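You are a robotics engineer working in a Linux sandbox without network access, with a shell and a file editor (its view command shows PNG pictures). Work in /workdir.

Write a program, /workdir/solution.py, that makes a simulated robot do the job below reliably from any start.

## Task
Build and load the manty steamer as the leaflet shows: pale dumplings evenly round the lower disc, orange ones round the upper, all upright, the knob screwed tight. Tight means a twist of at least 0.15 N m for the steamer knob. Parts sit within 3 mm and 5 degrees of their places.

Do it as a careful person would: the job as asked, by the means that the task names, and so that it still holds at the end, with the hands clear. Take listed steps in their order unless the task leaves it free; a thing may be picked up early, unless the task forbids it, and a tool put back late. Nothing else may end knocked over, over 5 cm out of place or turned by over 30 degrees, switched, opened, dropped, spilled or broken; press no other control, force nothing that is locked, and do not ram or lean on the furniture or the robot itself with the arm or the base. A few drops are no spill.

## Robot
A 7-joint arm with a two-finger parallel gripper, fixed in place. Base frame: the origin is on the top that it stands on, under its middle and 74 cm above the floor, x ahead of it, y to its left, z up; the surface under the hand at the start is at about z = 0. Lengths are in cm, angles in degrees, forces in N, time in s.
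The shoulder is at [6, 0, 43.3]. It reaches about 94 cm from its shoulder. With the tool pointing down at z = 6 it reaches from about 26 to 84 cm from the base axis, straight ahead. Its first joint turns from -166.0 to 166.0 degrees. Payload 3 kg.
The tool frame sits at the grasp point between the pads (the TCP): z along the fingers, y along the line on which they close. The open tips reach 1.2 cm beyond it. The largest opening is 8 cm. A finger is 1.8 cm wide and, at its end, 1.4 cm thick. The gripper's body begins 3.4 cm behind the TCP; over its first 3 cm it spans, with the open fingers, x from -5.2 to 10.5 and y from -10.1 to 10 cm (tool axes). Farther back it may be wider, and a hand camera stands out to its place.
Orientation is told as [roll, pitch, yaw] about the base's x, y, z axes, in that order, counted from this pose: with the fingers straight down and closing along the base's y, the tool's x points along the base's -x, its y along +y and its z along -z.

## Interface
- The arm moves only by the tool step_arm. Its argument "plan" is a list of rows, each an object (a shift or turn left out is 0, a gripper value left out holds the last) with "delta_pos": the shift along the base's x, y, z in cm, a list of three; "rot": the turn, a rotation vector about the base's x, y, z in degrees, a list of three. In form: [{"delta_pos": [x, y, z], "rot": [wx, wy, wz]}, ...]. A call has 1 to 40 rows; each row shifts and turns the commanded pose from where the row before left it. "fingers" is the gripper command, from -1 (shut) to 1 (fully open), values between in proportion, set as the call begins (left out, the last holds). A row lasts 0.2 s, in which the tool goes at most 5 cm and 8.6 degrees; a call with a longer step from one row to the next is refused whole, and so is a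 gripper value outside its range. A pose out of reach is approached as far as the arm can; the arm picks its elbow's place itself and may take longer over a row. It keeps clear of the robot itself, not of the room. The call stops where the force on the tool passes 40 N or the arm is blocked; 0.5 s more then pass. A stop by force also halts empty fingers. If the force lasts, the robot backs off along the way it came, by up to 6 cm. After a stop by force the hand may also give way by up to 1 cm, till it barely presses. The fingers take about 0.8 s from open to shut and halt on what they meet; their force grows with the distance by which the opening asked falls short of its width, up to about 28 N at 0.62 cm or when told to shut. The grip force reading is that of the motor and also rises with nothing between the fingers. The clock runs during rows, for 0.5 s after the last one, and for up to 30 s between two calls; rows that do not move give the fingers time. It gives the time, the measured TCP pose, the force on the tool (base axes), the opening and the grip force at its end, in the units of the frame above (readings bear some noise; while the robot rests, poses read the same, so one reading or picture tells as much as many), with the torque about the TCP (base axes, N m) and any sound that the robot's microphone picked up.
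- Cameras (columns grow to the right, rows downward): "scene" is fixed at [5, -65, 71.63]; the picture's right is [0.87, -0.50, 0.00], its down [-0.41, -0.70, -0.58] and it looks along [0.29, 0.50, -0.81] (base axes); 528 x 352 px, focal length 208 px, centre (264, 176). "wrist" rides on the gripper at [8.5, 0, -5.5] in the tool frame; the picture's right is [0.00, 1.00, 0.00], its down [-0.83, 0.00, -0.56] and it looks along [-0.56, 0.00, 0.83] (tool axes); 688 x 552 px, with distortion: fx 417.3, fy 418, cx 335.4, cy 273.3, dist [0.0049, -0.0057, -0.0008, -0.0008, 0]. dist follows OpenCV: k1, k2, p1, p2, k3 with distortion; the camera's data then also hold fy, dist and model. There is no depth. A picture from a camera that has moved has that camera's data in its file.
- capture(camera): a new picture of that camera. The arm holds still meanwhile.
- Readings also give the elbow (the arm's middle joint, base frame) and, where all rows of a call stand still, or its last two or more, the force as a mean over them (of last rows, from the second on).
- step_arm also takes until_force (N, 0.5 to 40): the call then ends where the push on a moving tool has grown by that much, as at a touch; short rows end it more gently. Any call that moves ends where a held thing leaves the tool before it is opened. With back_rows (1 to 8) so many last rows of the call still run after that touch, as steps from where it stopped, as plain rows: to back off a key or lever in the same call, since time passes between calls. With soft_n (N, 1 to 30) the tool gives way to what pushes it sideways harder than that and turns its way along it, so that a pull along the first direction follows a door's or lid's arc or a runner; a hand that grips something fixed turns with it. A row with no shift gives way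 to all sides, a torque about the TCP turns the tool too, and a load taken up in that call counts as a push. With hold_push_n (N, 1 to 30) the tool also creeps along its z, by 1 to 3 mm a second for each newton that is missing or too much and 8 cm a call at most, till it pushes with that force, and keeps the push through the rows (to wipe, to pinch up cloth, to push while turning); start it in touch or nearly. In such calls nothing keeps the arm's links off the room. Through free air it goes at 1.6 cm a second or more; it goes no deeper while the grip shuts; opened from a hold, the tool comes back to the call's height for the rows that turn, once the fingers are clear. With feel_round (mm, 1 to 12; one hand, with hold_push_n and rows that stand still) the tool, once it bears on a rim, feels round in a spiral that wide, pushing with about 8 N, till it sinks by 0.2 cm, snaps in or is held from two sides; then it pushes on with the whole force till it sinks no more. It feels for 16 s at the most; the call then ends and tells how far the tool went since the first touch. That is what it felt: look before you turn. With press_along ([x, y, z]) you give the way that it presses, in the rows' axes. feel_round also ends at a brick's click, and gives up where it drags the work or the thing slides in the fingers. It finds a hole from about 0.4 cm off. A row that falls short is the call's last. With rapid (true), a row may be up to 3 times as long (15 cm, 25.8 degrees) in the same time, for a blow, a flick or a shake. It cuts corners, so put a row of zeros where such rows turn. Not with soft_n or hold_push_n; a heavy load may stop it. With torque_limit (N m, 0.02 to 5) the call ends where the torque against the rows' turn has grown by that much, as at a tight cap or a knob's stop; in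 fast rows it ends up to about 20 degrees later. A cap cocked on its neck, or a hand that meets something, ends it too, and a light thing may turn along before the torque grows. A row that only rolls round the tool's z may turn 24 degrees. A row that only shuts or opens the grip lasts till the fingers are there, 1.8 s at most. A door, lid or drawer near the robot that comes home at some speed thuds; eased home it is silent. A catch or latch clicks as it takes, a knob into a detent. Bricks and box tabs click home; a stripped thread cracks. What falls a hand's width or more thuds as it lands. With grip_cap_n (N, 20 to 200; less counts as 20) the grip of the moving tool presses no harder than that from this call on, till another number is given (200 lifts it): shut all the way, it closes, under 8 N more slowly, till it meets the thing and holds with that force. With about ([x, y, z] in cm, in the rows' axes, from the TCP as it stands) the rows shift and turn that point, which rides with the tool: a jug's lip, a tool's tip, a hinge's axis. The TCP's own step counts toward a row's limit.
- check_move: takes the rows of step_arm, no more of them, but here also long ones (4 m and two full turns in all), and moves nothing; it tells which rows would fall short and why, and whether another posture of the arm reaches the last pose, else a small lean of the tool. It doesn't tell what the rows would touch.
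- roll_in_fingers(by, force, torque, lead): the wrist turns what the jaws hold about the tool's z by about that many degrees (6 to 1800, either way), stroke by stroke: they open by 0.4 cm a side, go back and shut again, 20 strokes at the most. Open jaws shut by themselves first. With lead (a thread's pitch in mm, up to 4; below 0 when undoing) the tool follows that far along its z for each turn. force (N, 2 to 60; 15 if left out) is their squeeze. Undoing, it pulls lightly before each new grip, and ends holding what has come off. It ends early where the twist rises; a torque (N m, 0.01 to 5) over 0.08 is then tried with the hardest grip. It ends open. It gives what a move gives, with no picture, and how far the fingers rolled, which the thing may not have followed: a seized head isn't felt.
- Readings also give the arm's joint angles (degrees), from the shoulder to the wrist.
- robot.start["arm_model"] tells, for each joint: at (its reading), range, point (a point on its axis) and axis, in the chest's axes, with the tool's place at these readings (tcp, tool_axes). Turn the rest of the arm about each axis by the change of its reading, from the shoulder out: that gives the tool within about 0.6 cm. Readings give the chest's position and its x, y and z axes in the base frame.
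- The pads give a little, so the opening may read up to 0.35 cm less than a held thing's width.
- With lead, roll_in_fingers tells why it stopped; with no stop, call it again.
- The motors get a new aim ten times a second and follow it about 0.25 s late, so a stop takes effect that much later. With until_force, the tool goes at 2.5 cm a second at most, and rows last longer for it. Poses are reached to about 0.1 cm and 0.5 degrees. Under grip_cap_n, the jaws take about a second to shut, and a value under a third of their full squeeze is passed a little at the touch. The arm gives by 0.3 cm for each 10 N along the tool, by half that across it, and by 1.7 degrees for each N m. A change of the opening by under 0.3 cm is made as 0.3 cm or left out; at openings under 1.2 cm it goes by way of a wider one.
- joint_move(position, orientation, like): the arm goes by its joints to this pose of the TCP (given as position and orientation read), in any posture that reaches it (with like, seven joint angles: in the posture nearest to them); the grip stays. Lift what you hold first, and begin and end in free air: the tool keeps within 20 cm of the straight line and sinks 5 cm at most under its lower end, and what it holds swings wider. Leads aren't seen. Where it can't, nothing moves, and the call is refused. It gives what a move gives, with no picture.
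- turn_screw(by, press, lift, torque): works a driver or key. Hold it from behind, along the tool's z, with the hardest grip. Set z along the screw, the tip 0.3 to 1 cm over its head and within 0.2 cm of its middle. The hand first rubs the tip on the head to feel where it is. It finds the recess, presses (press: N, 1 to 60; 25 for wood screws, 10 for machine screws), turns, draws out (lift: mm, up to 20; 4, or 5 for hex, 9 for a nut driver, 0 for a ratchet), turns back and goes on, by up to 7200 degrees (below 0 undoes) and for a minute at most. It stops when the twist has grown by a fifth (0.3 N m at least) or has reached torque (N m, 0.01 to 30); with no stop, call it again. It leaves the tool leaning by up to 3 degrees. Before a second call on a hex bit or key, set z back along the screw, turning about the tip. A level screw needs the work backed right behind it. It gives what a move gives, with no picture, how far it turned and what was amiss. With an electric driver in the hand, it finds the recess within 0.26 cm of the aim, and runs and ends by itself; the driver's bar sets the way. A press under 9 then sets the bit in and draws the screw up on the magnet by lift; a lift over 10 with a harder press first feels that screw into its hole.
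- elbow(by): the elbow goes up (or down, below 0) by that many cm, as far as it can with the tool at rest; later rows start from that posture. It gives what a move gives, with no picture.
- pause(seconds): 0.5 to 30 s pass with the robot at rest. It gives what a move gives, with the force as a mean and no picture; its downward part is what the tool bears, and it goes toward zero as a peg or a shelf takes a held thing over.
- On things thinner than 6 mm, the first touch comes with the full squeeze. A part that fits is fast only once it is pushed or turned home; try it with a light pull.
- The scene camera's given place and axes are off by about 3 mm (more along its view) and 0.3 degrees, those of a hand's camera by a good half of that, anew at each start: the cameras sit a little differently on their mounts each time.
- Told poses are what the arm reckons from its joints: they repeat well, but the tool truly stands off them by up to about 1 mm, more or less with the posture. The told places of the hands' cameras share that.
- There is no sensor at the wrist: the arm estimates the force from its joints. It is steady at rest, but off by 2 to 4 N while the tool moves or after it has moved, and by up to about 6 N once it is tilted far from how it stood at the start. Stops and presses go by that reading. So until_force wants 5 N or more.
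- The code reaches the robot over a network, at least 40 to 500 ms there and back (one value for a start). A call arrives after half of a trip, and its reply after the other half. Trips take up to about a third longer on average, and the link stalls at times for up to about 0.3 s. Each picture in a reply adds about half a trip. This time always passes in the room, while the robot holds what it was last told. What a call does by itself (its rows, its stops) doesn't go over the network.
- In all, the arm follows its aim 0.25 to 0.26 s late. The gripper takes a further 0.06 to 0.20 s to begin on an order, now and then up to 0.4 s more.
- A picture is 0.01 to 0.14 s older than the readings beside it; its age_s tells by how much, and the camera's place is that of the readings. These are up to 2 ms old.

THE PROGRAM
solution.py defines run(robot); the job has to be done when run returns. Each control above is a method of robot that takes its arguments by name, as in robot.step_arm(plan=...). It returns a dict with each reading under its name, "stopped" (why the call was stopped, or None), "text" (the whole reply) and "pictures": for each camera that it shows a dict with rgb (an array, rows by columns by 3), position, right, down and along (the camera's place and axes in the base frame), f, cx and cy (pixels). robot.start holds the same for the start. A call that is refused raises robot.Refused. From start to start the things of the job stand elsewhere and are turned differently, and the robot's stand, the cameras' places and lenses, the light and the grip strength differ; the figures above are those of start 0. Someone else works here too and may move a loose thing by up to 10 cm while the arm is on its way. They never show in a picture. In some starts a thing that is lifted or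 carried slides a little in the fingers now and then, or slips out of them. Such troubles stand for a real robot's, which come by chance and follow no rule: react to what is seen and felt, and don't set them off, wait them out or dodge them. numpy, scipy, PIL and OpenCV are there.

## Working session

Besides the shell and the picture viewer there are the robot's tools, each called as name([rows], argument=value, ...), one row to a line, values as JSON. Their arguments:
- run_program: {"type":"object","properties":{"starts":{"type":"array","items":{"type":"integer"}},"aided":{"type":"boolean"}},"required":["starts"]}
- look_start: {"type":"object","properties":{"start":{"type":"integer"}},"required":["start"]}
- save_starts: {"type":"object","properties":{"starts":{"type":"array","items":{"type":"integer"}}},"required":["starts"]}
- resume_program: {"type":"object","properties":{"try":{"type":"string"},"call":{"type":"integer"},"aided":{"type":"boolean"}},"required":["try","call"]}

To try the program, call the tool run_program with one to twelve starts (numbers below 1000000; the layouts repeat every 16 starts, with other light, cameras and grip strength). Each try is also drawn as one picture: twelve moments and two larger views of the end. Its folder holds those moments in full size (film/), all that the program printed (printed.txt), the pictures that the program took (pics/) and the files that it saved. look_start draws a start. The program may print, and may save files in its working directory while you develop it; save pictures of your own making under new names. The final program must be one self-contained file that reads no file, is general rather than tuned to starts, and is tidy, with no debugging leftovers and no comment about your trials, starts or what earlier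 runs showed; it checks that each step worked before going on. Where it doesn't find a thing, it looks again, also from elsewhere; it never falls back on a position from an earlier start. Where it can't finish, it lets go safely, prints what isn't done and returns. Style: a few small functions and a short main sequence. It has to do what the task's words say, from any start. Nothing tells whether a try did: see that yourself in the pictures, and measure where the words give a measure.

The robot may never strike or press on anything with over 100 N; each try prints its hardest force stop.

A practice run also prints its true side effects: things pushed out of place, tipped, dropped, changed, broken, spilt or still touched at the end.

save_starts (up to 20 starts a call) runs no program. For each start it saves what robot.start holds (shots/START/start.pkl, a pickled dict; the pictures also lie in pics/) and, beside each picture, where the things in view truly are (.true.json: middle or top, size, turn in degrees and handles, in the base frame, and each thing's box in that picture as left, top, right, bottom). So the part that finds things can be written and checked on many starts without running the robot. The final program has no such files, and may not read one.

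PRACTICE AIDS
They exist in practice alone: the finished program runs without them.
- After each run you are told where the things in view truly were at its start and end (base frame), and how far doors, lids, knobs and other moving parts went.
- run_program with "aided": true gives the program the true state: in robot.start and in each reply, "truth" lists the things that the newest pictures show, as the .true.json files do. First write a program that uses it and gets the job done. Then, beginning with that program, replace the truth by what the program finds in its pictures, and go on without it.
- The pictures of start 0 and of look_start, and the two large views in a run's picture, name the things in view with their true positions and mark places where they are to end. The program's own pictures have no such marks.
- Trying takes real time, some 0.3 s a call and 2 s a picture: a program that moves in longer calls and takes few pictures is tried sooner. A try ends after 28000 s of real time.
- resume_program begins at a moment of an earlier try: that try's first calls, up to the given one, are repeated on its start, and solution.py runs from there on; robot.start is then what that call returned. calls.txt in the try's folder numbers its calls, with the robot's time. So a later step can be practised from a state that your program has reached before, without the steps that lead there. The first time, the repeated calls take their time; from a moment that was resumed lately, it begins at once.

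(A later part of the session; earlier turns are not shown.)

```bash
cd /workdir && cat src/f_job.py
```

```text
# ---------------------------------------------------------------- handling

def hold_softly(arm):
    """Close on a dumpling from just outside it in two of the jaws' least steps; longer ones make them press."""
    for opening in (BRIM, BRIM + 0.5) * 3 + (BRIM,):
        arm.fingers(opening)
        if abs(arm.opening - BRIM) < 0.08:
            break
    jaw = [arm.opening]
    for _ in range(2):
        before = arm.opening
        for less in (0.21, 0.27):
            arm.fingers(before - less)
            for _ in range(2):
                jaw.append((arm.opening, arm.reply['grasp_force']))
                if arm.reply["grasp_force"] > 3.3 or arm.opening < before - 0.45:
                    arm.open(PALE.opening)
                    log('     JAW EVENT', *jaw)
                    raise Setback("the fingers began to press")
                arm.rest()
            if arm.opening < before - 0.12:
                break
    log('     jaw', *jaw)


def hold_firmly(arm):
    arm.fingers(0, cap=200)
    arm.rest()


def hover_point(thing, foot, tool):
    return grip_point(thing, foot, tool) - HOVER * tool[:, 2]


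def pick(arm, route):
    thing, tool = route.thing, route.tools[0]
    arm.open(thing.kind.opening)
    travel(arm, hover_point(thing, thing.at, tool), tool, route.posture)
    change = locate(arm.look(), thing)
    if span(change) > 1.0:
        raise Setback(f"the {thing.kind.name} has been moved")
    grip = grip_point(thing, thing.at, tool)
    arm.go(grip - 4 * tool[:, 2], tool)
    arm.go(grip, tool, speed=1.0, until_force=8)
    arm.settle(grip, tool)
    (hold_softly if thing.kind.soft else hold_firmly)(arm)
    arm.load, arm.trail = thing, []
    arm.go(route.tcps[0] + change, tool, speed=1.5)
    if not arm.holds():
        raise Setback(f"the {thing.kind.name} didn't come along")


def carry(arm, route):
    arm.go(route.tcps[1:], route.tools[1:])
    if not arm.holds():
        raise Setback(f"the {route.thing.kind.name} has slipped out of the fingers")


def let_go(arm, opening):
    """Open the fingers and back off along them."""
    arm.open(opening)
    arm.load = None
    arm.go(arm.tcp - HOVER * arm.tool[:, 2], arm.tool, speed=2.0)


def set_down(arm, goal):
    thing, tool = arm.load, arm.tool
    grip = grip_point(thing, goal, tool)
    arm.go(grip + 0.6 * UP, tool, speed=1.0)
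    arm.settle(grip, tool)
    thing.at = goal
    let_go(arm, thing.kind.opening)


def clear_hand(arm):
    """After a setback: take a load back the way it came, let go and withdraw."""
    way = arm.trail[::-1]
    for _ in range(8):
        if not way or not arm.holds():
            break
        way = way[arm.follow(*map(np.array, zip(*way)), speed=1.0, until_force=10):]
    if arm.tcp[2] < ROD_TOP + 5:
        arm.open(max(arm.opening, arm.load.kind.opening if arm.load else 5.0))
        arm.move(arm.tcp - HOVER * arm.tool[:, 2], speed=2.0)
    arm.load = None
    arm.move(high_point(arm.model, arm.tcp, arm.tool))


def in_reach(arm, route):
    """Take the empty hand to where the route begins, and ask the robot whether it can go the whole of it."""
    thing, take, put = route.thing, route.tools[0], route.tools[-1]
    hover = hover_point(thing, thing.at, take)
    travel(arm, high_point(arm.model, hover, take), take, route.posture)
    return arm.can_go([hover, grip_point(thing, thing.at, take), *route.tcps, grip_point(thing, route.goal, put),
                       hover_point(thing, route.goal, put)], [take, take, *route.tools, put, put])


def find_route(arm, table, errands, tilts, level):
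    """A route for the first of these pairs of a thing and its goal that has one; None if none has."""
    for thing, goal in errands:
        for thing.short in (0.0, 0.4, 0.8)[:3 if tilts is ALL_TILTS else 1]:
            for route in islice(plan_routes(arm.model, table, thing, goal, tilts, level), 6):
                if in_reach(arm, route):
                    log('route', thing.kind.name, thing.at, goal, desc(route), thing.short)
                    return route
                log('NOT IN REACH', thing.kind.name, thing.at, goal, desc(route), thing.short)
        log('no route', thing.kind.name, thing.at, goal)
    return None


def bring_nearer(arm, table, things):
    """Set one of these awkwardly lying things on a free part of the table; tells whether there was a way."""
    errands = [(thing, place) for thing in things for place in table.free_places(arm.model.shoulder)]
    route = find_route(arm, table, errands, ALL_TILTS, 6.0)
    if route:
        pick(arm, route)
        carry(arm, route)
        set_down(arm, route.goal)
    return bool(route)


def choose_route(arm, table, errands, tilts, level):
    """Like find_route, but a thing is first brought nearer where there is none."""
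    route = find_route(arm, table, errands, tilts, level)
    if not route and bring_nearer(arm, table, [thing for thing, _ in errands]):
        route = find_route(arm, table, errands, tilts, level)
    if not route:
        raise Setback(f"there is no way to bring the {errands[0][0].kind.name}")
    return route


# ---------------------------------------------------------------- the steps of the leaflet

def make_room(arm, table):
    """Fetch out what the steamer would box in."""
    for thing in table.loose(KNOB) + table.loose(PALE) + table.loose(ORANGE):
        if table.top.kind is STAND and boxed_in(arm.model, table, thing):
            bring_nearer(arm, table, [thing])


def bring_over_rod(arm, table, route):
    """Sight the rod in the posture that will meet it, then fetch the part and hold it over the rod."""
    arm.open(8.0)
    travel(arm, table.rod + 22 * UP, route.tools[-1])
    locate_steamer(arm.look(), table)
    pick(arm, route)
    carry(arm, route)


def line_up_disc(arm, over):
    """Bring the held disc's foot to this place, level, by its holes."""
    for _ in range(5):
        expected = arm.tcp - DISC.grip_height * UP
        foot, axis, _ = fit_disc(arm.look(), expected) or (None, None, None)
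        log('in hand', None if foot is None else foot - over, axis, truth(DISC, expected))
        if foot is None or np.linalg.norm(foot - expected) > 0.8 or span(axis) > 0.07:
            break
        if span(foot - over) < 0.07 and span(axis) < 0.015:
            return foot
        levelled = Rotation.align_vectors(UP, axis)[0].as_matrix()
        arm.settle(over + levelled @ (arm.tcp - foot), levelled @ arm.tool)
    raise Setback("the disc has slipped in the fingers")


def lower_on_rod(arm, depth):
    """Go down by this much from just over the rod; where the bore catches on its end, feel for the way."""
    top = arm.tcp[2]
    for _ in range(6):
        before = arm.tcp[2]
        arm.move(np.r_[arm.tcp[:2], top - depth], speed=min(0.5, depth / 6), until_force=8)
        show(arm, f'down {arm.tcp[2] - top + depth:.2f}')
        if arm.tcp[2] < top - depth + 0.3:
            return
        if arm.tcp[2] > max(before - 0.15, top - 0.9):
            arm.note(arm.robot.step_arm(plan=[{}] * 3, hold_push_n=8, feel_round=3, press_along=[0, 0, -1]))
            show(arm, f'felt {arm.tcp[2] - top + depth:.2f}')
    raise Setback(f"the {arm.load.kind.name} won't go down the rod")


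def mount_disc(arm, table, seat):
    if table.top.at[2] >= seat:
        return
    tilts = (52, 56) if seat == SEATS[0] else (-20, -10, 0, 10, 20, 30, 40, 50)
    food = np.mean([thing.at for thing in table.all(PALE if seat == SEATS[0] else ORANGE)], 0)
    discs = sorted(table.loose(DISC), key=lambda disc: span(disc.at - food))
    route = choose_route(arm, table, [(disc, table.rod + seat * UP) for disc in discs], tilts, ROD_TOP + 1.2)
    disc = route.thing
    bring_over_rod(arm, table, route)
    foot = line_up_disc(arm, table.rod + (ROD_TOP + 0.6) * UP)
    lower_on_rod(arm, foot[2] - seat)
    disc.at = table.rod + seat * UP
    table.close_stack()
    let_go(arm, DISC.opening)
    locate_steamer(arm.look(), table)


def ring_errands(arm, table, kind):
    """Each dumpling that is out of place with each slot that is free for it, the handiest pair first."""
    shoulder, dumplings = arm.model.shoulder, table.all(kind)
    slots = table.top.at + polar(RING, table.phase + 72 * np.arange(5), DISC_FLOOR)
    misses = np.array([span(slots - thing.at) for thing in dumplings])
    log('RING', kind.name, misses.min(1), [span(truth(kind, t.at)[:3] - slots + table.top.at - truth(DISC, table.top.at)[:3]).min().round(2).item() for t in dumplings if t.at[2] > 2 and truth(kind, t.at) is not None and truth(DISC, table.top.at) is not None])
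    stray = sorted(np.flatnonzero(misses.min(1) > SLACK), key=lambda i: span(dumplings[i].at - shoulder))
    empty = sorted(np.flatnonzero(misses.min(0) > SLACK), key=lambda j: -span(slots[j] - shoulder))
    pairs = [((misses[i, j] > 3, abs(a - b), abs(span(dumplings[i].at - shoulder) - 50)), dumplings[i], slots[j])
             for a, i in enumerate(stray) for b, j in enumerate(empty) if np.delete(misses[:, j], i).min() > 5.3]
    return [dumplings[i] for i in stray], [pair[1:] for pair in sorted(pairs, key=lambda pair: pair[0])]


def load_disc(arm, table, kind):
    for _ in range(3 * kind.count):
        if not table.loose(kind):
            return
        view = view_from_above(arm, table.rod, table.top.at[2] + 16)
        locate_steamer(view, table)
        for thing in filter(table.on_steamer, table.all(kind)):
            locate(view, thing)
        stray, errands = ring_errands(arm, table, kind)
        if not stray:
            return
        route = find_route(arm, table, errands, ALL_TILTS, max(6.0, table.top.at[2] + 2.5))
        if route is None:
            if bring_nearer(arm, table, stray):
                continue
            raise Setback(f"there is no way to bring a {kind.name}")
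        pick(arm, route)
        carry(arm, route)
        view = arm.look()
        log_held(arm, view)
        seen = fit_disc(view, table.top.at)
        set_down(arm, route.goal + (seen[0] - table.top.at if seen else 0) * np.array([1, 1, 0]))
    raise Setback(f"the {kind.name}s won't stay in their places")


def mount_knob(arm, table):
    knob = table.all(KNOB)[0]
    if knob.fixed:
        return
    route = choose_route(arm, table, [(knob, table.rod + ROD_TOP * UP)], (0,), ROD_TOP + 2.2)
    bring_over_rod(arm, table, route)
    expected = arm.tcp - KNOB.grip_height * UP
    foot, score = fit_outline(arm.look(), KNOB, expected, 1.0)
    log('     knob held', foot - expected, score, truth(KNOB, expected))
    if score < 0.42 or span(foot - expected) > 0.3:
        raise Setback("the knob has slipped in the fingers")
    arm.settle(grip_point(knob, table.rod + (ROD_TOP + 0.5) * UP, arm.tool), route.tools[-1])
    lower_on_rod(arm, 0.5 + KNOB_SLIDE)
    knob.at = table.rod + SEATS[2] * UP
    table.close_stack()
    let_go(arm, KNOB.opening)


def screw_stroke(arm, grip, tool):
    """Give the knob one stroke from this pose, and a hard turn more if it resists; tells whether it did."""
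    arm.open(KNOB.opening)
    arm.go(grip, tool)
    arm.settle(grip, tool)
    stopped = arm.note(arm.robot.roll_in_fingers(by=STROKE, force=20, torque=TWIST, lead=PITCH))
    log('     stroke', arm.tcp - grip, np.round(arm.q), stopped)
    if stopped and "twist" not in stopped or span(arm.tcp - grip) > 0.5:
        raise Setback(stopped or "the hand has drawn the steamer aside")
    if stopped:
        hold_firmly(arm)
        arm.go(arm.tcp, turn(-18 * UP) @ arm.tool)
        arm.look(); log('     hard', [(t['name'][8:], t['yaw']) for t in DEV['truth'] if t['name'][8:] in ('knob', 'disc')])
    return bool(stopped)


def screw_round(arm, table):
    """Sight the knob anew and give it some strokes; tells whether it has resisted two of them in a row."""
    knob = table.all(KNOB)[0]
    tool = attitude(bearing(knob.at - arm.model.shoulder), 0)
    arm.open(KNOB.opening)
    travel(arm, hover_point(knob, knob.at, tool), tool)
    view = arm.look()
    locate_steamer(view, table)
    at, score = fit_outline(view, KNOB, knob.at + 0.3 * UP, 1.0)
    log('KNOB', at - knob.at, score, truth(KNOB, knob.at))
    if score < 0.4 or span(at - knob.at) > 0.8:
        knob.fixed = False
        raise Setback("the knob isn't on the rod")
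    grip, resisted = grip_point(knob, knob.at, tool) + 0.2 * UP, 0
    arm.go(grip, tool, speed=1.0, until_force=8)
    for _ in range(8):
        resisted = resisted + 1 if screw_stroke(arm, grip, turn(0.6 * STROKE * UP) @ tool) else 0
        if resisted == 2:
            break
    let_go(arm, KNOB.opening)
    return resisted == 2


def tighten_knob(arm, table):
    if not any(screw_round(arm, table) for _ in range(5)):
        raise Setback("the knob doesn't get tight")


STEPS = [("room to work", make_room), ("lower disc", mount_disc, SEATS[0]), ("pale dumplings", load_disc, PALE),
         ("upper disc", mount_disc, SEATS[1]), ("orange dumplings", load_disc, ORANGE),
         ("knob on the rod", mount_knob), ("knob tight", tighten_knob)]


def run(robot):
    arm, table, undone = Arm(robot), Table(), STEPS
    for _ in range(ATTEMPTS):
        try:
            views = survey(arm, table)
            if not arm.mount.any():
                table.make_maps(views)
                table.phase = bearing(table.rod - arm.model.shoulder)
                calibrate(arm, table)
            for number, (_, step, *details) in enumerate(STEPS):
                undone = STEPS[number:]
                step(arm, table, *details)
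            rise(arm)
            print("The steamer is built and loaded, and its knob is tight.")
            return
        except (Setback, robot.Refused) as setback:
            print(f"Setback: {setback}")
            log('SETBACK', setback)
            clear_hand(arm)
    print("Not done:", ", ".join(name for name, *_ in undone))
```

```bash
cd /workdir && cat lg.sh sm.py mk.sh && ls runs/038_start30 runs/038_start27 && ./lg.sh 038_start30 170 | grep -v "jaw\|holds" | head -230
```

```text
#!/bin/sh
# short log of a run
grep -v "^$" runs/$1/printed.txt | grep -v "seen disc 1.0\| jaw \|closed\|carried\|found\|Setback:\|in hand\|calib" | grep -v "stopped in row 1: the held thing left" | awk '(!/seen/ || $0 !~ / 0\.[6-9][0-9]* \[/) && (!/holds/ || $3 < 0.45)' | sed 's/the commanded pose.*//; s/ dumpling//' | cut -c1-${2:-170}
import sys,glob,re
for d in sorted(glob.glob(f'runs/{sys.argv[1]}_start*'), key=lambda d:int(d.split('start')[1])):
    L=[l for l in open(d+'/printed.txt').read().split('\n') if l.strip()]
    print('==',d[5:],L[-1][:60], re.findall(r'^\[(\d+/\d+)\]',"\n".join(L),re.M)[-1])
    for k in ('pale','orange'):
        r=[l for l in L if 'RING '+k in l]
        if r: print('   ',k,len(r),r[-1].split('dumpling')[1])
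    for l in L:
        if re.search('TILTED|limit at|knob held|SETBACK|EXC|no route|NOT IN|felt|Error',l): print('   ',l[:130])
        m=re.search(r'held \[.*\] [\d.]+ \[(.*)\]',l)
        if m:
            v=[float(x) for x in m.group(1).split()]
            if max(map(abs,v[:3]))>.3 or v[3]>4: print('   ',l[:130])
        m=re.search(r'seen .* ([\d.]+) \[',l)
        if m and float(m.group(1))<.5: print('   ',l[:130])
    print('    hard',[re.findall(r'-?\d+(?=\.0)',l)[1:] for l in L if ' hard ' in l])
cat src/[a-z]_*.py > solution.py
runs/038_start27:
calls.txt
film
film.png
pics
printed.txt
solution.py
views.pkl

runs/038_start30:
calls.txt
film
film.png
pics
printed.txt
solution.py
views.pkl
[43/16] route disc [21.45 33.4   0.  ] [50.9 24.9  2.2] t56 h-15>-60 l20 c11 0.0
[72/21]    down 0.08 F [0.8, 1.6, 1.0] M [-0.22, 0.01, 0.26] w 2.58 g 27.9 [  6  48   8 112  58  59  24]
[82/23] RING pale [25.97 19.39 18.96 33.54 26.41] []
[85/23] route pale [33.65  6.71  1.2 ] [48.26 19.47  2.55] t-20 h158>68 l8 c7 0.0
[117/25]      held [0.04 0.06 0.  ] 0.286 [ 0.02  0.02 -0.05  1.    5.  ]
[128/26] RING pale [25.99  0.11 18.97 33.55 26.42] [0.08]
[131/26] route pale [29.94 13.97  1.2 ] [44.73 25.85  2.55] t-10 h-52>-8 l8 c19 0.0
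[163/28]      held [ 0.09 -0.03  0.  ] 0.312 [   0.09    0.01    0.08    0.   -119.  ]
[174/29] RING pale [25.99  0.09  0.09 33.56 26.43] [0.08, 0.08]
[177/29] route pale [21.23 14.75  1.2 ] [55.43 20.86  2.55] t-28 h-142>142 l8 c11 0.0
[203/30] SETBACK the pale didn't come along
[246/44] RING pale [ 0.09 24.79  0.1  26.3  33.4 ] [0.08, 0.08]
[249/44] route pale [21.96 16.02  1.2 ] [55.42 20.86  2.55] t-28 h-150>142 l8 c9 0.0
[283/46]      held [-0.51 -0.75  0.  ] 0.346 [ 0.14  0.   -0.01  0.   73.  ]
[296/47] RING pale [ 0.09  0.09  0.09 26.29 33.39] [0.08, 0.08, 0.08]
[299/47] route pale [24.96  7.28  1.2 ] [49.69 31.17  2.55] t-28 h-150>-150 l18 c35 0.8
[325/48] SETBACK the pale didn't come along
[368/62] RING pale [ 0.08  0.09  0.1  33.43 24.55] [0.08, 0.08, 0.08]
[371/62] route pale [26.48  8.18  1.2 ] [49.71 31.18  2.55] t-20 h-142>-98 l13 c31 0.0
[405/64]      held [-0.05 -0.19  0.  ] 0.321 [-0.01 -0.03  0.06  1.   90.  ]
[418/65] RING pale [ 0.08  0.1   0.1  33.43  0.09] [0.08, 0.08, 0.08, 0.14]
[418/65] no route pale [16.34  8.2   1.2 ] [56.31 28.11  2.55]
[421/65] route pale [16.34  8.2   1.2 ] [27. 36.  0.] t51 h8>0 l8 c34 0.0
[465/67] RING pale [ 0.08  0.1   0.1  20.43  0.09] [0.08, 0.08, 0.08, 0.14]
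[468/67] route pale [27. 36.  0.] [56.3  28.09  2.55] t-10 h158>-150 l13 c13 0.0
[502/69]      held [-0.02 -0.03  0.  ] 0.312 [-0.05 -0.01 -0.05  0.   40.  ]
[513/70] RING pale [0.08 0.1  0.1  0.17 0.1 ] [0.08, 0.08, 0.08, 0.22, 0.14]
[516/70] route disc [80.13 34.66  0.  ] [50.92 25.07  7.8 ] t50 h-105>-53 l20 c8 0.0
[535/73]    down 0.06 F [2.0, 2.0, 2.9] M [-0.21, 0.14, 0.28] w 2.53 g 27.6 [ -3  41  20 116  41  54  34]
[545/75] RING orange [20.55 21.95 28.21 35.41 28.46] []
[548/75] route orange [72.18  6.67  1.2 ] [56.27 28.03  8.15] t10 h38>30 l12 c4 0.0
[582/77]      held [ 0.04 -0.1   0.  ] 0.6 [ 0.06  0.03 -0.02  1.    4.  ]
[593/78] RING orange [20.53  0.26 28.19 35.38 28.43] [0.08]
[596/78] route orange [56.44 28.24  8.15] [56.3  28.03  8.15] t30 h30>30 l12 c5 0.0
[630/80]      held [-0.02 -0.11  0.  ] 0.525 [-0.01 -0.01 -0.08  0.    4.  ]
[643/81] RING orange [20.54  0.14 28.2  35.4  28.45] [0.11]
[646/81] route orange [74.96 14.54  1.2 ] [49.68 31.11  8.15] t0 h75>105 l12 c11 0.0
[680/83]      held [-0.15 -0.06  0.  ] 0.376 [  -0.01    0.08    0.      1.   -168.  ]
[693/84] RING orange [ 0.16  0.14 28.2  35.39 28.44] [0.12, 0.11]
[696/84] route orange [80.66  8.27  1.2 ] [55.4  20.81  8.15] t10 h-105>-45 l12 c6 0.0
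[730/86]      held [-0.1   0.06  0.  ] 0.474 [  0.06   0.02  -0.21   0.   120.  ]
[743/87] RING orange [ 0.07  0.09  0.07 35.44 28.49] [0.09, 0.13, 0.1]
[746/87] route orange [83.48 16.27  1.2 ] [44.66 25.78  8.15] t10 h150>-180 l12 c10 0.0
[777/89]      held [-0.01 -0.02  0.  ] 0.663 [  -0.04   -0.02   -0.1     0.   -118.  ]
[788/90] RING orange [ 0.11  0.09  0.07 35.38  0.06] [0.09, 0.13, 0.1, 0.08]
[791/90] route orange [89.19 10.26  1.2 ] [48.27 19.41  8.15] t-28 h8>68 l12 c24 0.0
[823/92]      held [-0.45  0.01  0.  ] 0.332 [  0.08   0.2   -0.09   0.   172.  ]
[834/93] RING orange [0.07 0.12 0.08 0.38 0.06] [0.09, 0.13, 0.1, 0.25, 0.08]
[837/93] route orange [48.35 19.78  8.15] [48.25 19.41  8.15] t-10 h68>68 l12 c23 0.0
[869/95]      held [-0.25 -0.15  0.  ] 0.355 [  0.02   0.17  -0.22   0.   173.  ]
[871/95]       > step_arm stopped in row 3: the held thing left the tool; 
[889/96] RING orange [0.04 0.13 0.1  0.42 0.05] [0.09, 0.13, 0.1, 0.25, 0.08]
[892/96] route orange [48.3  19.81  8.15] [48.21 19.41  8.15] t-10 h68>68 l12 c22 0.0
[924/98]      held [-0.27 -0.48  0.  ] 0.275 [  0.08   0.23  -0.58   0.   173.  ]
[926/98]       > step_arm stopped in row 3: the held thing left the tool; 
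[943/99] RING orange [0.17 0.1  0.09 0.41 0.03] [0.02, 0.11, 0.08, 0.22, 0.07]
[946/99] route orange [48.27 19.85  8.15] [48.24 19.43  8.15] t-10 h68>68 l12 c21 0.0
[978/101]      held [-0.02 -0.04  0.  ] 0.44 [  0.07   0.15  -0.1    1.   173.  ]
[991/102] RING orange [0.05 0.1  0.1  0.3  0.02] [0.02, 0.11, 0.08, 0.12, 0.07]
[994/102] route orange [48.32 19.71  8.15] [48.25 19.42  8.15] t-10 h68>68 l12 c20 0.0
[1028/104]      held [-0.03 -0.16  0.  ] 0.359 [  0.05   0.06  -0.14   0.   172.  ]
[1039/105] RING orange [0.07 0.1  0.07 0.27 0.02] [0.02, 0.11, 0.08, 0.12, 0.07]
[1042/105] route orange [48.3  19.69  8.15] [48.25 19.43  8.15] t-10 h68>68 l12 c21 0.0
[1074/107]      held [-0.25 -0.35  0.  ] 0.25 [  0.07   0.23  -0.43   0.   173.  ]
[1076/107]       > step_arm stopped in row 3: the held thing left the tool; 
[1093/108] RING orange [0.11 0.09 0.08 0.42 0.04] [0.02, 0.11, 0.08, 0.22, 0.07]
[1096/108] route orange [48.32 19.84  8.15] [48.26 19.42  8.15] t-10 h68>68 l12 c23 0.0
[1128/110]      held [-0.05  0.02  0.  ] 0.43 [  0.15   0.16  -0.05   0.   173.  ]
[1139/111] RING orange [0.16 0.07 0.08 0.38 0.03] [0.02, 0.11, 0.08, 0.22, 0.07]
[1142/111] route orange [48.31 19.81  8.15] [48.25 19.43  8.15] t-10 h68>68 l12 c22 0.0
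[1173/113]      held [-0.15 -0.25  0.  ] 0.271 [  0.05   0.1   -0.23   0.   172.  ]
[1176/113]       > step_arm stopped in row 3: the held thing left the tool; 
[1192/114] RING orange [0.06 0.08 0.07 0.31 0.07] [0.02, 0.11, 0.08, 0.22, 0.07]
[1195/114] route orange [48.33 19.73  8.15] [48.27 19.42  8.15] t-10 h68>68 l12 c21 0.0
[1227/116]      held [-0.1  -0.03  0.  ] 0.423 [  0.07   0.18  -0.13   0.   173.  ]
[1247/117] RING orange [0.05 0.11 0.09 0.39 0.02] [0.02, 0.11, 0.04, 0.34, 0.07]
[1250/117] route orange [48.36 19.82  8.15] [48.27 19.44  8.15] t-10 h68>68 l12 c22 0.0
[1281/119]      held [-0.01 -0.01  0.  ] 0.401 [  0.04   0.15  -0.01   0.   172.  ]
[1288/119] SETBACK the oranges won't stay in their places
[1323/133] RING orange [0.1  0.04 0.36 0.05 0.09] [0.11, 0.07, 0.22, 0.02, 0.04]
[1326/133] route orange [48.26 19.81  8.15] [48.24 19.44  8.15] t-10 h68>68 l12 c21 0.0
[1358/135]      held [-0.05 -0.12  0.  ] 0.478 [  0.08   0.2   -0.13   0.   173.  ]
[1360/135]       > step_arm stopped in row 3: the held thing left the tool; 
[1378/136] RING orange [0.11 0.04 0.4  0.18 0.09] [0.11, 0.07, 0.25, 0.02, 0.04]
[1381/136] route orange [48.41 19.8   8.15] [48.26 19.43  8.15] t-10 h68>68 l12 c23 0.0
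[1412/138]      held [-0.09 -0.08  0.  ] 0.399 [  0.05   0.15  -0.08   0.   173.  ]
[1425/139] RING orange [0.11 0.03 0.19 0.03 0.11] [0.11, 0.07, 0.12, 0.02, 0.08]
[1428/139] route knob [60.82  8.61  0.  ] [50.87 25.06 14.8 ] t0 h-15>8 l20 c1 0.0
[1449/142]      knob held [ 0.06 -0.04  0.  ] 0.738 [50.9 25.1 17.   1.   8. ]
[1453/142]    down 0.06 F [2.6, 1.7, -0.7] M [-0.07, 0.07, -0.05] w 3.7 g 28.0 [ 21  22   7 133  -6  24  25]
[1460/143] KNOB [0.23 0.07 0.3 ] 0.84 [51.  25.1 14.2  0.   8. ]
[1466/143]       > roll_in_fingers None ['fingers rolled: 100.0', 'strokes: 2'] 
[1466/143]      stroke [-0.01  0.05 -0.06] [ 29.  23.   0. 134.   0.  23.  40.] None
[1471/143]       > roll_in_fingers None ['fingers rolled: 100.0', 'strokes: 2'] 
[1471/143]      stroke [-0.04  0.05 -0.1 ] [ 28.  23.   1. 134.  -0.  24.  40.] None
[1476/143]       > roll_in_fingers None ['fingers rolled: 100.0', 'strokes: 2'] 
[1476/143]      stroke [-0.01  0.01  0.  ] [ 28.  23.   1. 134.  -1.  24.  41.] None
[1481/143]       > roll_in_fingers None ['fingers rolled: 100.0', 'strokes: 2'] 
[1481/143]      stroke [ 0.04  0.02 -0.03] [ 28.  23.   1. 134.  -1.  24.  41.] None
[1486/143]       > roll_in_fingers None ['fingers rolled: 100.0', 'strokes: 2'] 
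[1486/143]      stroke [-0.04  0.03 -0.02] [ 28.  23.   1. 134.  -1.  23.  41.] None
[1488/143]       > roll_in_fingers None ['fingers rolled: 100.0', 'strokes: 2'] 
[1488/143]      stroke [-0.    0.02 -0.01] [ 28.  23.   1. 134.  -1.  23.  41.] None
[1493/143]       > roll_in_fingers None ['fingers rolled: 100.0', 'strokes: 2'] 
[1493/143]      stroke [-0.03  0.03  0.03] [ 28.  23.   1. 134.  -1.  24.  41.] None
[1498/143]       > roll_in_fingers None ['fingers rolled: 100.0', 'strokes: 2'] 
[1498/143]      stroke [ 0.04 -0.   -0.04] [ 28.  23.   2. 134.  -2.  24.  41.] None
[1503/144] KNOB [0.06 0.01 0.3 ] 0.754 [ 50.9  25.1  13.9   0.  -72. ]
[1509/144]       > roll_in_fingers None ['fingers rolled: 100.0', 'strokes: 2'] 
[1509/144]      stroke [-0.01  0.05  0.01] [ 34.  23.  -4. 134.   3.  24.  38.] None
[1514/144]       > roll_in_fingers None ['fingers rolled: 100.0', 'strokes: 2'] 
[1514/144]      stroke [ 0.04  0.02 -0.11] [ 33.  23.  -3. 134.   2.  24.  38.] None
[1519/144]       > roll_in_fingers None ['fingers rolled: 100.0', 'strokes: 2'] 
[1519/144]      stroke [ 0.05 -0.06 -0.05] [ 31.  23.  -2. 134.   2.  23.  38.] None
[1524/144]       > roll_in_fingers None ['fingers rolled: 100.0', 'strokes: 2'] 
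[1524/144]      stroke [-0.03  0.04 -0.08] [ 31.  23.  -2. 134.   1.  23.  39.] None
[1527/144]       > roll_in_fingers None ['fingers rolled: 100.0', 'strokes: 2'] 
[1527/144]      stroke [-0.04  0.03 -0.02] [ 30.  23.  -1. 134.   1.  23.  39.] None
[1532/144]       > roll_in_fingers None ['fingers rolled: 100.0', 'strokes: 2'] 
[1532/144]      stroke [ 0.07  0.01 -0.03] [ 30.  23.  -1. 134.   0.  23.  40.] None
[1537/144]       > roll_in_fingers None ['fingers rolled: 100.0', 'strokes: 2'] 
[1537/144]      stroke [-0.07  0.05 -0.04] [ 30.  23.  -0. 134.   0.  23.  40.] None
[1542/144]       > roll_in_fingers None ['fingers rolled: 100.0', 'strokes: 2'] 
[1542/144]      stroke [-0.02  0.03 -0.06] [ 29.  23.  -0. 134.   0.  23.  40.] None
[1547/145] KNOB [-0.13 -0.08  0.3 ] 0.631 [  50.9   25.1   13.6    0.  -153. ]
[1553/145]       > roll_in_fingers None ['fingers rolled: 100.0', 'strokes: 2'] 
[1553/145]      stroke [-0.    0.05  0.01] [ 33.  23.  -4. 134.   3.  24.  38.] None
[1557/145]       > roll_in_fingers None ['fingers rolled: 100.0', 'strokes: 2'] 
[1557/145]      stroke [-0.04  0.05  0.06] [ 32.  23.  -3. 134.   3.  23.  38.] None
[1562/145]       > roll_in_fingers None ['fingers rolled: 100.0', 'strokes: 2'] 
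[1562/145]      stroke [0.06 0.02 0.04] [ 31.  23.  -2. 134.   2.  24.  38.] None
[1565/145]       > roll_in_fingers None ['fingers rolled: 100.0', 'strokes: 2'] 
[1565/145]      stroke [-0.07  0.07 -0.07] [ 31.  23.  -2. 134.   1.  23.  39.] None
[1570/145]       > roll_in_fingers None ['fingers rolled: 100.0', 'strokes: 2'] 
[1570/145]      stroke [ 0.01  0.06 -0.04] [ 30.  23.  -1. 134.   1.  23.  40.] None
[1574/145]       > roll_in_fingers the twist at the wrist rose to the torque asked for ['fingers rolled: 63.0', 'strokes: 3'] 
[1574/145]      stroke [-0.01  0.04  0.06] [ 25.  23.   4. 134.  -4.  24.  20.] the twist at the wrist rose to the torque asked for
[1578/146]      hard [('disc', -64.0), ('disc', 47.0), ('knob', -17.0)]
[1584/146]       > roll_in_fingers the twist at the wrist rose to the torque asked for ['fingers rolled: 2.0', 'strokes: 2'] 
[1584/146]      stroke [-0.    0.1  -0.05] [  9.  24.  18. 134. -18.  24. -45.] the twist at the wrist rose to the torque asked for
[1588/147]      hard [('disc', -66.0), ('disc', 44.0), ('knob', -28.0)]
The steamer is built and loaded, and its knob is tight.
```

```bash
cd /workdir && grep -v "^$" runs/038_start30/printed.txt | awk -F'[[/]' '$2>=788 && $2<=1060' | grep -v "seen disc\|holds" | cut -c1-200 | sed 's/ dumpling//' | head -70; grep -v "^$" runs/038_start30/printed.txt | awk -F'[[/]' '($2>=177 && $2<=203) || ($2>=299 && $2<=325)' | cut -c1-200
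```

```text
[788/90]   seen orange 0.841 [49.78 31.03  8.15] err [-0.02 -0.17  0.05] [   0. -169.]
[788/90]   seen orange 0.903 [56.23 28.07  8.15] err [-0.17  0.07  0.05] [0. 4.]
[788/90]   seen orange 0.897 [55.47 20.85  8.15] err [-0.03  0.05  0.05] [  0. 120.]
[788/90]   seen orange 0.892 [44.74 25.84  8.15] err [-0.06  0.04  0.05] [   0. -118.]
[788/90] RING orange [ 0.11  0.09  0.07 35.38  0.06] [0.09, 0.13, 0.1, 0.08]
[791/90] route orange [89.19 10.26  1.2 ] [48.27 19.41  8.15] t-28 h8>68 l12 c24 0.0
[796/91]   seen orange 0.728 [89.07 10.3   1.2 ] err [-0.13  0.    0.  ] [  0. 112.]
[806/91]       > step_arm stopped in row 1: the held thing left the tool; the commanded pose is now the measured one [] [89.06, 10.28, 2.97]
[808/91]      jaw 5.29 (4.99, 0.0) (4.99, 0.1) (4.74, 1.1) (4.74, 0.7)
[823/92]      held [-0.45  0.01  0.  ] 0.332 [  0.08   0.2   -0.09   0.   172.  ]
[834/93]   seen orange 0.853 [49.69 31.05  8.15] err [-0.11 -0.15  0.05] [   0. -169.]
[834/93]   seen orange 0.887 [56.19 28.1   8.15] err [-0.21  0.1   0.05] [0. 4.]
[834/93]   seen orange 0.892 [55.46 20.85  8.15] err [-0.04  0.05  0.05] [  0. 120.]
[834/93]   seen orange 0.839 [48.35 19.78  8.15] err [-0.05  0.08  0.05] [  0. 172.]
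[834/93]   seen orange 0.886 [44.75 25.84  8.15] err [-0.05  0.04  0.05] [   0. -118.]
[834/93] RING orange [0.07 0.12 0.08 0.38 0.06] [0.09, 0.13, 0.1, 0.25, 0.08]
[837/93] route orange [48.35 19.78  8.15] [48.25 19.41  8.15] t-10 h68>68 l12 c23 0.0
[842/94]   seen orange 0.797 [48.36 19.53  8.15] err [-0.04 -0.17  0.05] [  0. 172.]
[852/94]       > step_arm stopped in row 1: the held thing left the tool; the commanded pose is now the measured one [] [48.4, 19.52, 9.74]
[854/94]      jaw 5.31 (5.01, 0.0) (5.01, 0.1) (4.76, 1.3) (4.76, 1.0)
[869/95]      held [-0.25 -0.15  0.  ] 0.355 [  0.02   0.17  -0.22   0.   173.  ]
[871/95]       > step_arm stopped in row 3: the held thing left the tool; the commanded pose is now the measured one [] [48.33, 19.53, 9.83]
[889/96]   seen orange 0.87 [49.67 31.08  8.15] err [-0.13 -0.12  0.05] [   0. -169.]
[889/96]   seen orange 0.893 [56.22 28.16  8.15] err [-0.18  0.16  0.05] [0. 4.]
[889/96]   seen orange 0.888 [55.41 20.88  8.15] err [-0.09  0.08  0.05] [  0. 120.]
[889/96]   seen orange 0.82 [48.3  19.81  8.15] err [-0.1   0.11  0.05] [  0. 173.]
[889/96]   seen orange 0.892 [44.69 25.82  8.15] err [-0.11  0.02  0.05] [   0. -118.]
[889/96] RING orange [0.04 0.13 0.1  0.42 0.05] [0.09, 0.13, 0.1, 0.25, 0.08]
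[892/96] route orange [48.3  19.81  8.15] [48.21 19.41  8.15] t-10 h68>68 l12 c22 0.0
[897/97]   seen orange 0.784 [48.33 19.57  8.15] err [-0.07 -0.13  0.05] [  0. 173.]
[909/97]      jaw 5.36 (5.06, 0.0) (5.06, 0.0) (4.78, 1.8) (4.78, 0.8)
[924/98]      held [-0.27 -0.48  0.  ] 0.275 [  0.08   0.23  -0.58   0.   173.  ]
[926/98]       > step_arm stopped in row 3: the held thing left the tool; the commanded pose is now the measured one [] [48.36, 19.49, 9.98]
[943/99]   seen orange 0.84 [49.55 31.02  8.15] err [-0.25 -0.18  0.05] [   0. -169.]
[943/99]   seen orange 0.897 [56.2  28.13  8.15] err [-0.2   0.13  0.05] [0. 5.]
[943/99]   seen orange 0.899 [55.45 20.9   8.15] err [-0.05  0.1   0.05] [  0. 120.]
[943/99]   seen orange 0.858 [48.27 19.85  8.15] err [-0.13  0.15  0.05] [  0. 173.]
[943/99]   seen orange 0.888 [44.72 25.79  8.15] err [-0.08 -0.01  0.05] [   0. -118.]
[943/99] RING orange [0.17 0.1  0.09 0.41 0.03] [0.02, 0.11, 0.08, 0.22, 0.07]
[946/99] route orange [48.27 19.85  8.15] [48.24 19.43  8.15] t-10 h68>68 l12 c21 0.0
[951/100]   seen orange 0.787 [48.31 19.56  8.15] err [-0.09 -0.14  0.05] [  0. 173.]
[963/100]      jaw 5.36 (5.06, 0.0) (5.06, 0.2) (4.81, 0.6) (4.81, 1.7)
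[978/101]      held [-0.02 -0.04  0.  ] 0.44 [  0.07   0.15  -0.1    1.   173.  ]
[991/102]   seen orange 0.864 [49.69 31.07  8.15] err [-0.11 -0.13  0.05] [   0. -169.]
[991/102]   seen orange 0.892 [56.2  28.1   8.15] err [-0.2   0.1   0.05] [0. 5.]
[991/102]   seen orange 0.894 [55.48 20.87  8.15] err [-0.02  0.07  0.05] [  0. 120.]
[991/102]   seen orange 0.858 [48.32 19.71  8.15] err [-0.08  0.11  0.05] [  0. 173.]
[991/102]   seen orange 0.88 [44.71 25.8   8.15] err [-0.09  0.    0.05] [   0. -118.]
[991/102] RING orange [0.05 0.1  0.1  0.3  0.02] [0.02, 0.11, 0.08, 0.12, 0.07]
[994/102] route orange [48.32 19.71  8.15] [48.25 19.42  8.15] t-10 h68>68 l12 c20 0.0
[999/103]   seen orange 0.784 [48.35 19.51  8.15] err [-0.05 -0.09  0.05] [  0. 173.]
[1013/103]      jaw 5.34 (5.04, 0.1) (5.04, 0.0) (4.76, 1.1) (4.76, 1.5)
[1028/104]      held [-0.03 -0.16  0.  ] 0.359 [  0.05   0.06  -0.14   0.   172.  ]
[1039/105]   seen orange 0.865 [49.67 31.06  8.15] err [-0.13 -0.14  0.05] [   0. -169.]
[1039/105]   seen orange 0.9 [56.2  28.11  8.15] err [-0.2   0.11  0.05] [0. 4.]
[1039/105]   seen orange 0.893 [55.45 20.87  8.15] err [-0.05  0.07  0.05] [  0. 120.]
[1039/105]   seen orange 0.871 [48.3  19.69  8.15] err [-0.1   0.09  0.05] [  0. 172.]
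[1039/105]   seen orange 0.883 [44.72 25.82  8.15] err [-0.08  0.02  0.05] [   0. -118.]
[1039/105] RING orange [0.07 0.1  0.07 0.27 0.02] [0.02, 0.11, 0.08, 0.12, 0.07]
[1042/105] route orange [48.3  19.69  8.15] [48.25 19.43  8.15] t-10 h68>68 l12 c21 0.0
[1047/106]   seen orange 0.804 [48.35 19.43  8.15] err [-0.05 -0.17  0.05] [  0. 172.]
[1057/106]       > step_arm stopped in row 1: the held thing left the tool; the commanded pose is now the measured one [] [48.39, 19.38, 9.84]
[1059/106]      jaw 5.29 (4.99, 0.1) (4.99, 0.1) (4.78, 2.3) (4.76, 1.7)
[177/29] route pale dumpling [21.23 14.75  1.2 ] [55.43 20.86  2.55] t-28 h-142>142 l8 c11 0.0
[182/30]   seen pale dumpling 0.763 [21.4  14.94  1.2 ] err [0.   0.04 0.  ] [  0. 145.]
[194/30]       > step_arm stopped in row 1: the held thing left the tool; the commanded pose is now the measured one [] [21.37, 14.97, 2.98]
[196/30]      jaw 5.34 (5.04, 0.1) (5.04, 0.0) (4.88, 1.4) (4.85, 0.1)
[203/30]      holds 0.05 4.81
[203/30] SETBACK the pale dumpling didn't come along
[299/47] route pale dumpling [24.96  7.28  1.2 ] [49.69 31.17  2.55] t-28 h-150>-150 l18 c35 0.8
[304/48]   seen pale dumpling 0.849 [25.09  7.31  1.2 ] err [-0.01  0.01  0.  ] [ 0. 45.]
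[318/48]      jaw 5.36 (5.06, 0.0) (5.06, 0.1) (4.78, 0.5) (4.78, 0.5)
[325/48]      holds 0.1 4.76
[325/48] SETBACK the pale dumpling didn't come along
```

```bash
cd /workdir && grep -v "^$" runs/038_start27/printed.txt | awk -F'[[/]' '($2>=318 && $2<=350)' | cut -c1-220; sed -n 322,340p runs/038_start27/calls.txt | cut -c1-260; grep -l "disc has slipped out\|disc didn't come" runs/*/printed.txt
```

```text
[323/39]   seen disc 1.0 [ 78.64 -27.22   0.07] err [-0.06 -0.02  0.07] [  0. -36.]
[333/39]       > step_arm stopped in row 15: the held thing left the tool; the commanded pose is now the measured one [] [59.12, -19.5, 20.66]
[334/39] SETBACK stopped in row 15: the held thing left the tool; the commanded pose is now the measured one
[341/40] TILTED steamer disc [63.0, -19.3, 5.9] 19
[341/40]   seen disc 0.0 None err None [  0. -97.]
[341/40] SETBACK the disc is not where it was
[345/41]   seen disc 0.0 None err None [  0. -97.]
[345/41] SETBACK the disc is not where it was
[349/42]   seen disc 0.0 [ 62.13 -19.03   3.26] err [11.53 -3.83  1.06] [  0. -97.]
[349/42] SETBACK the disc is not where it was
322 556.4 s step_arm
323 556.7 s capture
324 558.5 s step_arm
325 561.2 s step_arm
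326 562.6 s step_arm
327 564.0 s step_arm
328 565.4 s step_arm
329 567.3 s step_arm
330 568.3 s step_arm
331 571.1 s step_arm
332 572.1 s step_arm
333 575.8 s step_arm
334 576.8 s step_arm
335 577.8 s step_arm
336 580.0 s step_arm
337 581.9 s step_arm
338 582.9 s step_arm
339 585.0 s joint_move
340 587.2 s step_arm
```

```bash
cd /workdir && ls runs | tr '\n' ' '; echo; for f in $(grep -l "route disc" runs/*/printed.txt); do awk -v F=$f '/route disc/{d=1; r=$0} /route (pale|orange|knob)|RING/{d=0} d&&/SETBACK|left the tool/{print F, r; print "     ", $0}' $f | cut -c1-200; done
```

```text
002_start6 003_start6 004_start2 005_start2 006_start2 007_start0 007_start1 007_start10 007_start2 007_start3 007_start7 008_start6 009_start6 010_start6 011_start7 012_start7 013_start2 013_start6 014_start6 015_start6 016_start6 017_start6 018_start14 018_start6 019_start6 020_start6 021_start6 022_start10 022_start13 022_start2 022_start7 023_start13 023_start2 023_start6 023_start7 024_start2 024_start6 025_start10 025_start2 025_start7 026_start10 026_start2 027_start10 027_start13 027_start2 027_start7 028_start10 029_start10 030_start2 031_start10 032_start2 033_start10 034_start2 035_start10 036_start0 036_start1 036_start3 036_start4 036_start5 036_start6 036_start8 036_start9 037_start4 037_start5 037_start7 038_start17 038_start26 038_start27 038_start28 038_start30 038_start31 
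runs/027_start13/printed.txt [402/53] route disc [ 82.59 -34.04   0.  ] [ 56.48 -17.87   7.8 ] t50 h-165>-105 l20 c9 0.0
      [419/55]       > step_arm stopped in row 6: the held thing left the tool; the commanded pose is now the measured one []
runs/027_start13/printed.txt [402/53] route disc [ 82.59 -34.04   0.  ] [ 56.48 -17.87   7.8 ] t50 h-165>-105 l20 c9 0.0
      Setback: stopped in row 6: the held thing left the tool; the commanded pose is now the measured one
runs/027_start13/printed.txt [402/53] route disc [ 82.59 -34.04   0.  ] [ 56.48 -17.87   7.8 ] t50 h-165>-105 l20 c9 0.0
      [420/55] SETBACK stopped in row 6: the held thing left the tool; the commanded pose is now the measured one
runs/036_start0/printed.txt [318/36] route disc [ 80.38 -30.99   0.  ] [ 52.82 -18.65   7.8 ] t50 h-142>-105 l20 c8 0.0
      [337/38]       > step_arm stopped in row 7: the held thing left the tool; the commanded pose is now the measured one []
runs/036_start0/printed.txt [318/36] route disc [ 80.38 -30.99   0.  ] [ 52.82 -18.65   7.8 ] t50 h-142>-105 l20 c8 0.0
      Setback: stopped in row 7: the held thing left the tool; the commanded pose is now the measured one
runs/036_start0/printed.txt [318/36] route disc [ 80.38 -30.99   0.  ] [ 52.82 -18.65   7.8 ] t50 h-142>-105 l20 c8 0.0
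      [338/38] SETBACK stopped in row 7: the held thing left the tool; the commanded pose is now the measured one
runs/038_start27/printed.txt [314/37] route disc [ 79.09 -27.48   0.  ] [ 54.66 -17.22   7.8 ] t50 h-135>-105 l20 c7 0.0
      [333/39]       > step_arm stopped in row 15: the held thing left the tool; the commanded pose is now the measured one [] [59.12, -19.5, 20.66]
runs/038_start27/printed.txt [314/37] route disc [ 79.09 -27.48   0.  ] [ 54.66 -17.22   7.8 ] t50 h-135>-105 l20 c7 0.0
      Setback: stopped in row 15: the held thing left the tool; the commanded pose is now the measured one
runs/038_start27/printed.txt [314/37] route disc [ 79.09 -27.48   0.  ] [ 54.66 -17.22   7.8 ] t50 h-135>-105 l20 c7 0.0
      [334/39] SETBACK stopped in row 15: the held thing left the tool; the commanded pose is now the measured one
runs/038_start27/printed.txt [314/37] route disc [ 79.09 -27.48   0.  ] [ 54.66 -17.22   7.8 ] t50 h-135>-105 l20 c7 0.0
      [341/40] SETBACK the disc is not where it was
runs/038_start27/printed.txt [314/37] route disc [ 79.09 -27.48   0.  ] [ 54.66 -17.22   7.8 ] t50 h-135>-105 l20 c7 0.0
      [345/41] SETBACK the disc is not where it was
runs/038_start27/printed.txt [314/37] route disc [ 79.09 -27.48   0.  ] [ 54.66 -17.22   7.8 ] t50 h-135>-105 l20 c7 0.0
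      [349/42] SETBACK the disc is not where it was
runs/038_start27/printed.txt [314/37] route disc [ 79.09 -27.48   0.  ] [ 54.66 -17.22   7.8 ] t50 h-135>-105 l20 c7 0.0
      [353/43] SETBACK the disc is not where it was
runs/038_start27/printed.txt [314/37] route disc [ 79.09 -27.48   0.  ] [ 54.66 -17.22   7.8 ] t50 h-135>-105 l20 c7 0.0
      [357/44] SETBACK the disc is not where it was
runs/038_start27/printed.txt [314/37] route disc [ 79.09 -27.48   0.  ] [ 54.66 -17.22   7.8 ] t50 h-135>-105 l20 c7 0.0
      [361/45] SETBACK the disc is not where it was
runs/038_start27/printed.txt [314/37] route disc [ 79.09 -27.48   0.  ] [ 54.66 -17.22   7.8 ] t50 h-135>-105 l20 c7 0.0
      [365/46] SETBACK the disc is not where it was
runs/038_start27/printed.txt [314/37] route disc [ 79.09 -27.48   0.  ] [ 54.66 -17.22   7.8 ] t50 h-135>-105 l20 c7 0.0
      [369/47] SETBACK the disc is not where it was
runs/038_start27/printed.txt [314/37] route disc [ 79.09 -27.48   0.  ] [ 54.66 -17.22   7.8 ] t50 h-135>-105 l20 c7 0.0
      [373/48] SETBACK the disc is not where it was
runs/038_start27/printed.txt [314/37] route disc [ 79.09 -27.48   0.  ] [ 54.66 -17.22   7.8 ] t50 h-135>-105 l20 c7 0.0
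      [377/49] SETBACK the disc is not where it was
runs/038_start27/printed.txt [314/37] route disc [ 79.09 -27.48   0.  ] [ 54.66 -17.22   7.8 ] t50 h-135>-105 l20 c7 0.0
      [381/50] SETBACK the disc is not where it was
runs/038_start27/printed.txt [314/37] route disc [ 79.09 -27.48   0.  ] [ 54.66 -17.22   7.8 ] t50 h-135>-105 l20 c7 0.0
      [385/51] SETBACK the disc is not where it was
runs/038_start27/printed.txt [314/37] route disc [ 79.09 -27.48   0.  ] [ 54.66 -17.22   7.8 ] t50 h-135>-105 l20 c7 0.0
      [389/52] SETBACK the disc is not where it was
```

```bash
cd /workdir && grep -h "route disc" runs/0[2-3]*/printed.txt | grep "7.8" | awk '{$1="";print}' | cut -c1-120 | sort | uniq -c | sort -k5 | head -60
```

```text
      1  route disc [ 34.2 -27.94 0. ] [41.29 -3.64 7.8 ] t50 h38>68 l20 c6 0.0
      1  route disc [80.13 34.66 0. ] [50.92 25.07 7.8 ] t50 h-105>-53 l20 c8 0.0
      1  route disc [26.63 35.14 0. ] [47.87 21.63 2.2 ] t56 h-8>-45 l20 c10 0.0
      1  route disc [72.19 35.51 0. ] [50.63 24.58 7.8 ] t50 h-75>-53 l20 c7 0.0
      1  route disc [82.05 35.97 0. ] [53.99 24.14 7.8 ] t40 h172>128 l20 c12 0.0
      1  route disc [78.96 37. 0. ] [48.05 21.71 7.8 ] t50 h-105>-52 l20 c8 0.0
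      1  route disc [81.39 37.11 0. ] [52.73 25.51 7.8 ] t50 h-112>-60 l20 c10 0.0
      1  route disc [76.83 37.23 0. ] [52.87 26.94 7.8 ] t50 h-90>-52 l20 c8 0.0
      1  route disc [ 46.45 -13.71 0. ] [36.22 11.55 7.8 ] t50 h-83>-53 l20 c7 0.0
      1  route disc [ 46.46 -13.69 0. ] [36.24 11.64 7.8 ] t50 h-83>-52 l20 c7 0.0
      1  route disc [ 46.46 -13.7 0. ] [36.2 11.6 7.8] t50 h-83 s30 l16 0.0
      1  route disc [ 77.03 -31.88 0. ] [ 55.59 -17.59 7.8 ] t50 h-135>-97 l20 c7 0.0
      1  route disc [ 78.91 -32.23 0. ] [ 52.85 -18.66 7.8 ] t50 h-142>-105 l20 c8 0.0
      1  route disc [ 79.09 -27.48 0. ] [ 54.66 -17.22 7.8 ] t50 h-135>-105 l20 c7 0.0
      1  route disc [ 80.38 -30.99 0. ] [ 52.82 -18.65 7.8 ] t50 h-142>-105 l20 c8 0.0
      1  route disc [ 80.62 -28.93 0. ] [ 55.65 -17.34 7.8 ] t50 h-142>-105 l20 c8 0.0
      1  route disc [ 80.9 -32.01 0. ] [ 55. -16.11 7.8 ] t50 h-150>-105 l20 c8 0.0
      1  route disc [ 80.94 -32.26 0. ] [ 55.02 -16.19 7.8 ] t50 h-150>-105 l20 c8 0.0
      1  route disc [ 81.09 -32.47 0. ] [ 56.56 -18.86 7.8 ] t50 h-150>-105 l20 c8 0.0
      1  route disc [ 81.13 -34.5 0. ] [ 56.49 -17.88 7.8 ] t50 h-158>-105 l20 c8 0.0
      1  route disc [ 81.67 -35.72 0. ] [ 52.54 -17.27 7.8 ] t50 h-165>-105 l20 c9 0.0
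      1  route disc [ 82.59 -34.04 0. ] [ 56.48 -17.87 7.8 ] t50 h-165>-105 l20 c9 0.0
      1  route disc [ 82.68 -34.19 0. ] [ 56.49 -17.89 7.8 ] t50 h-165 s60 l16 0.0
```

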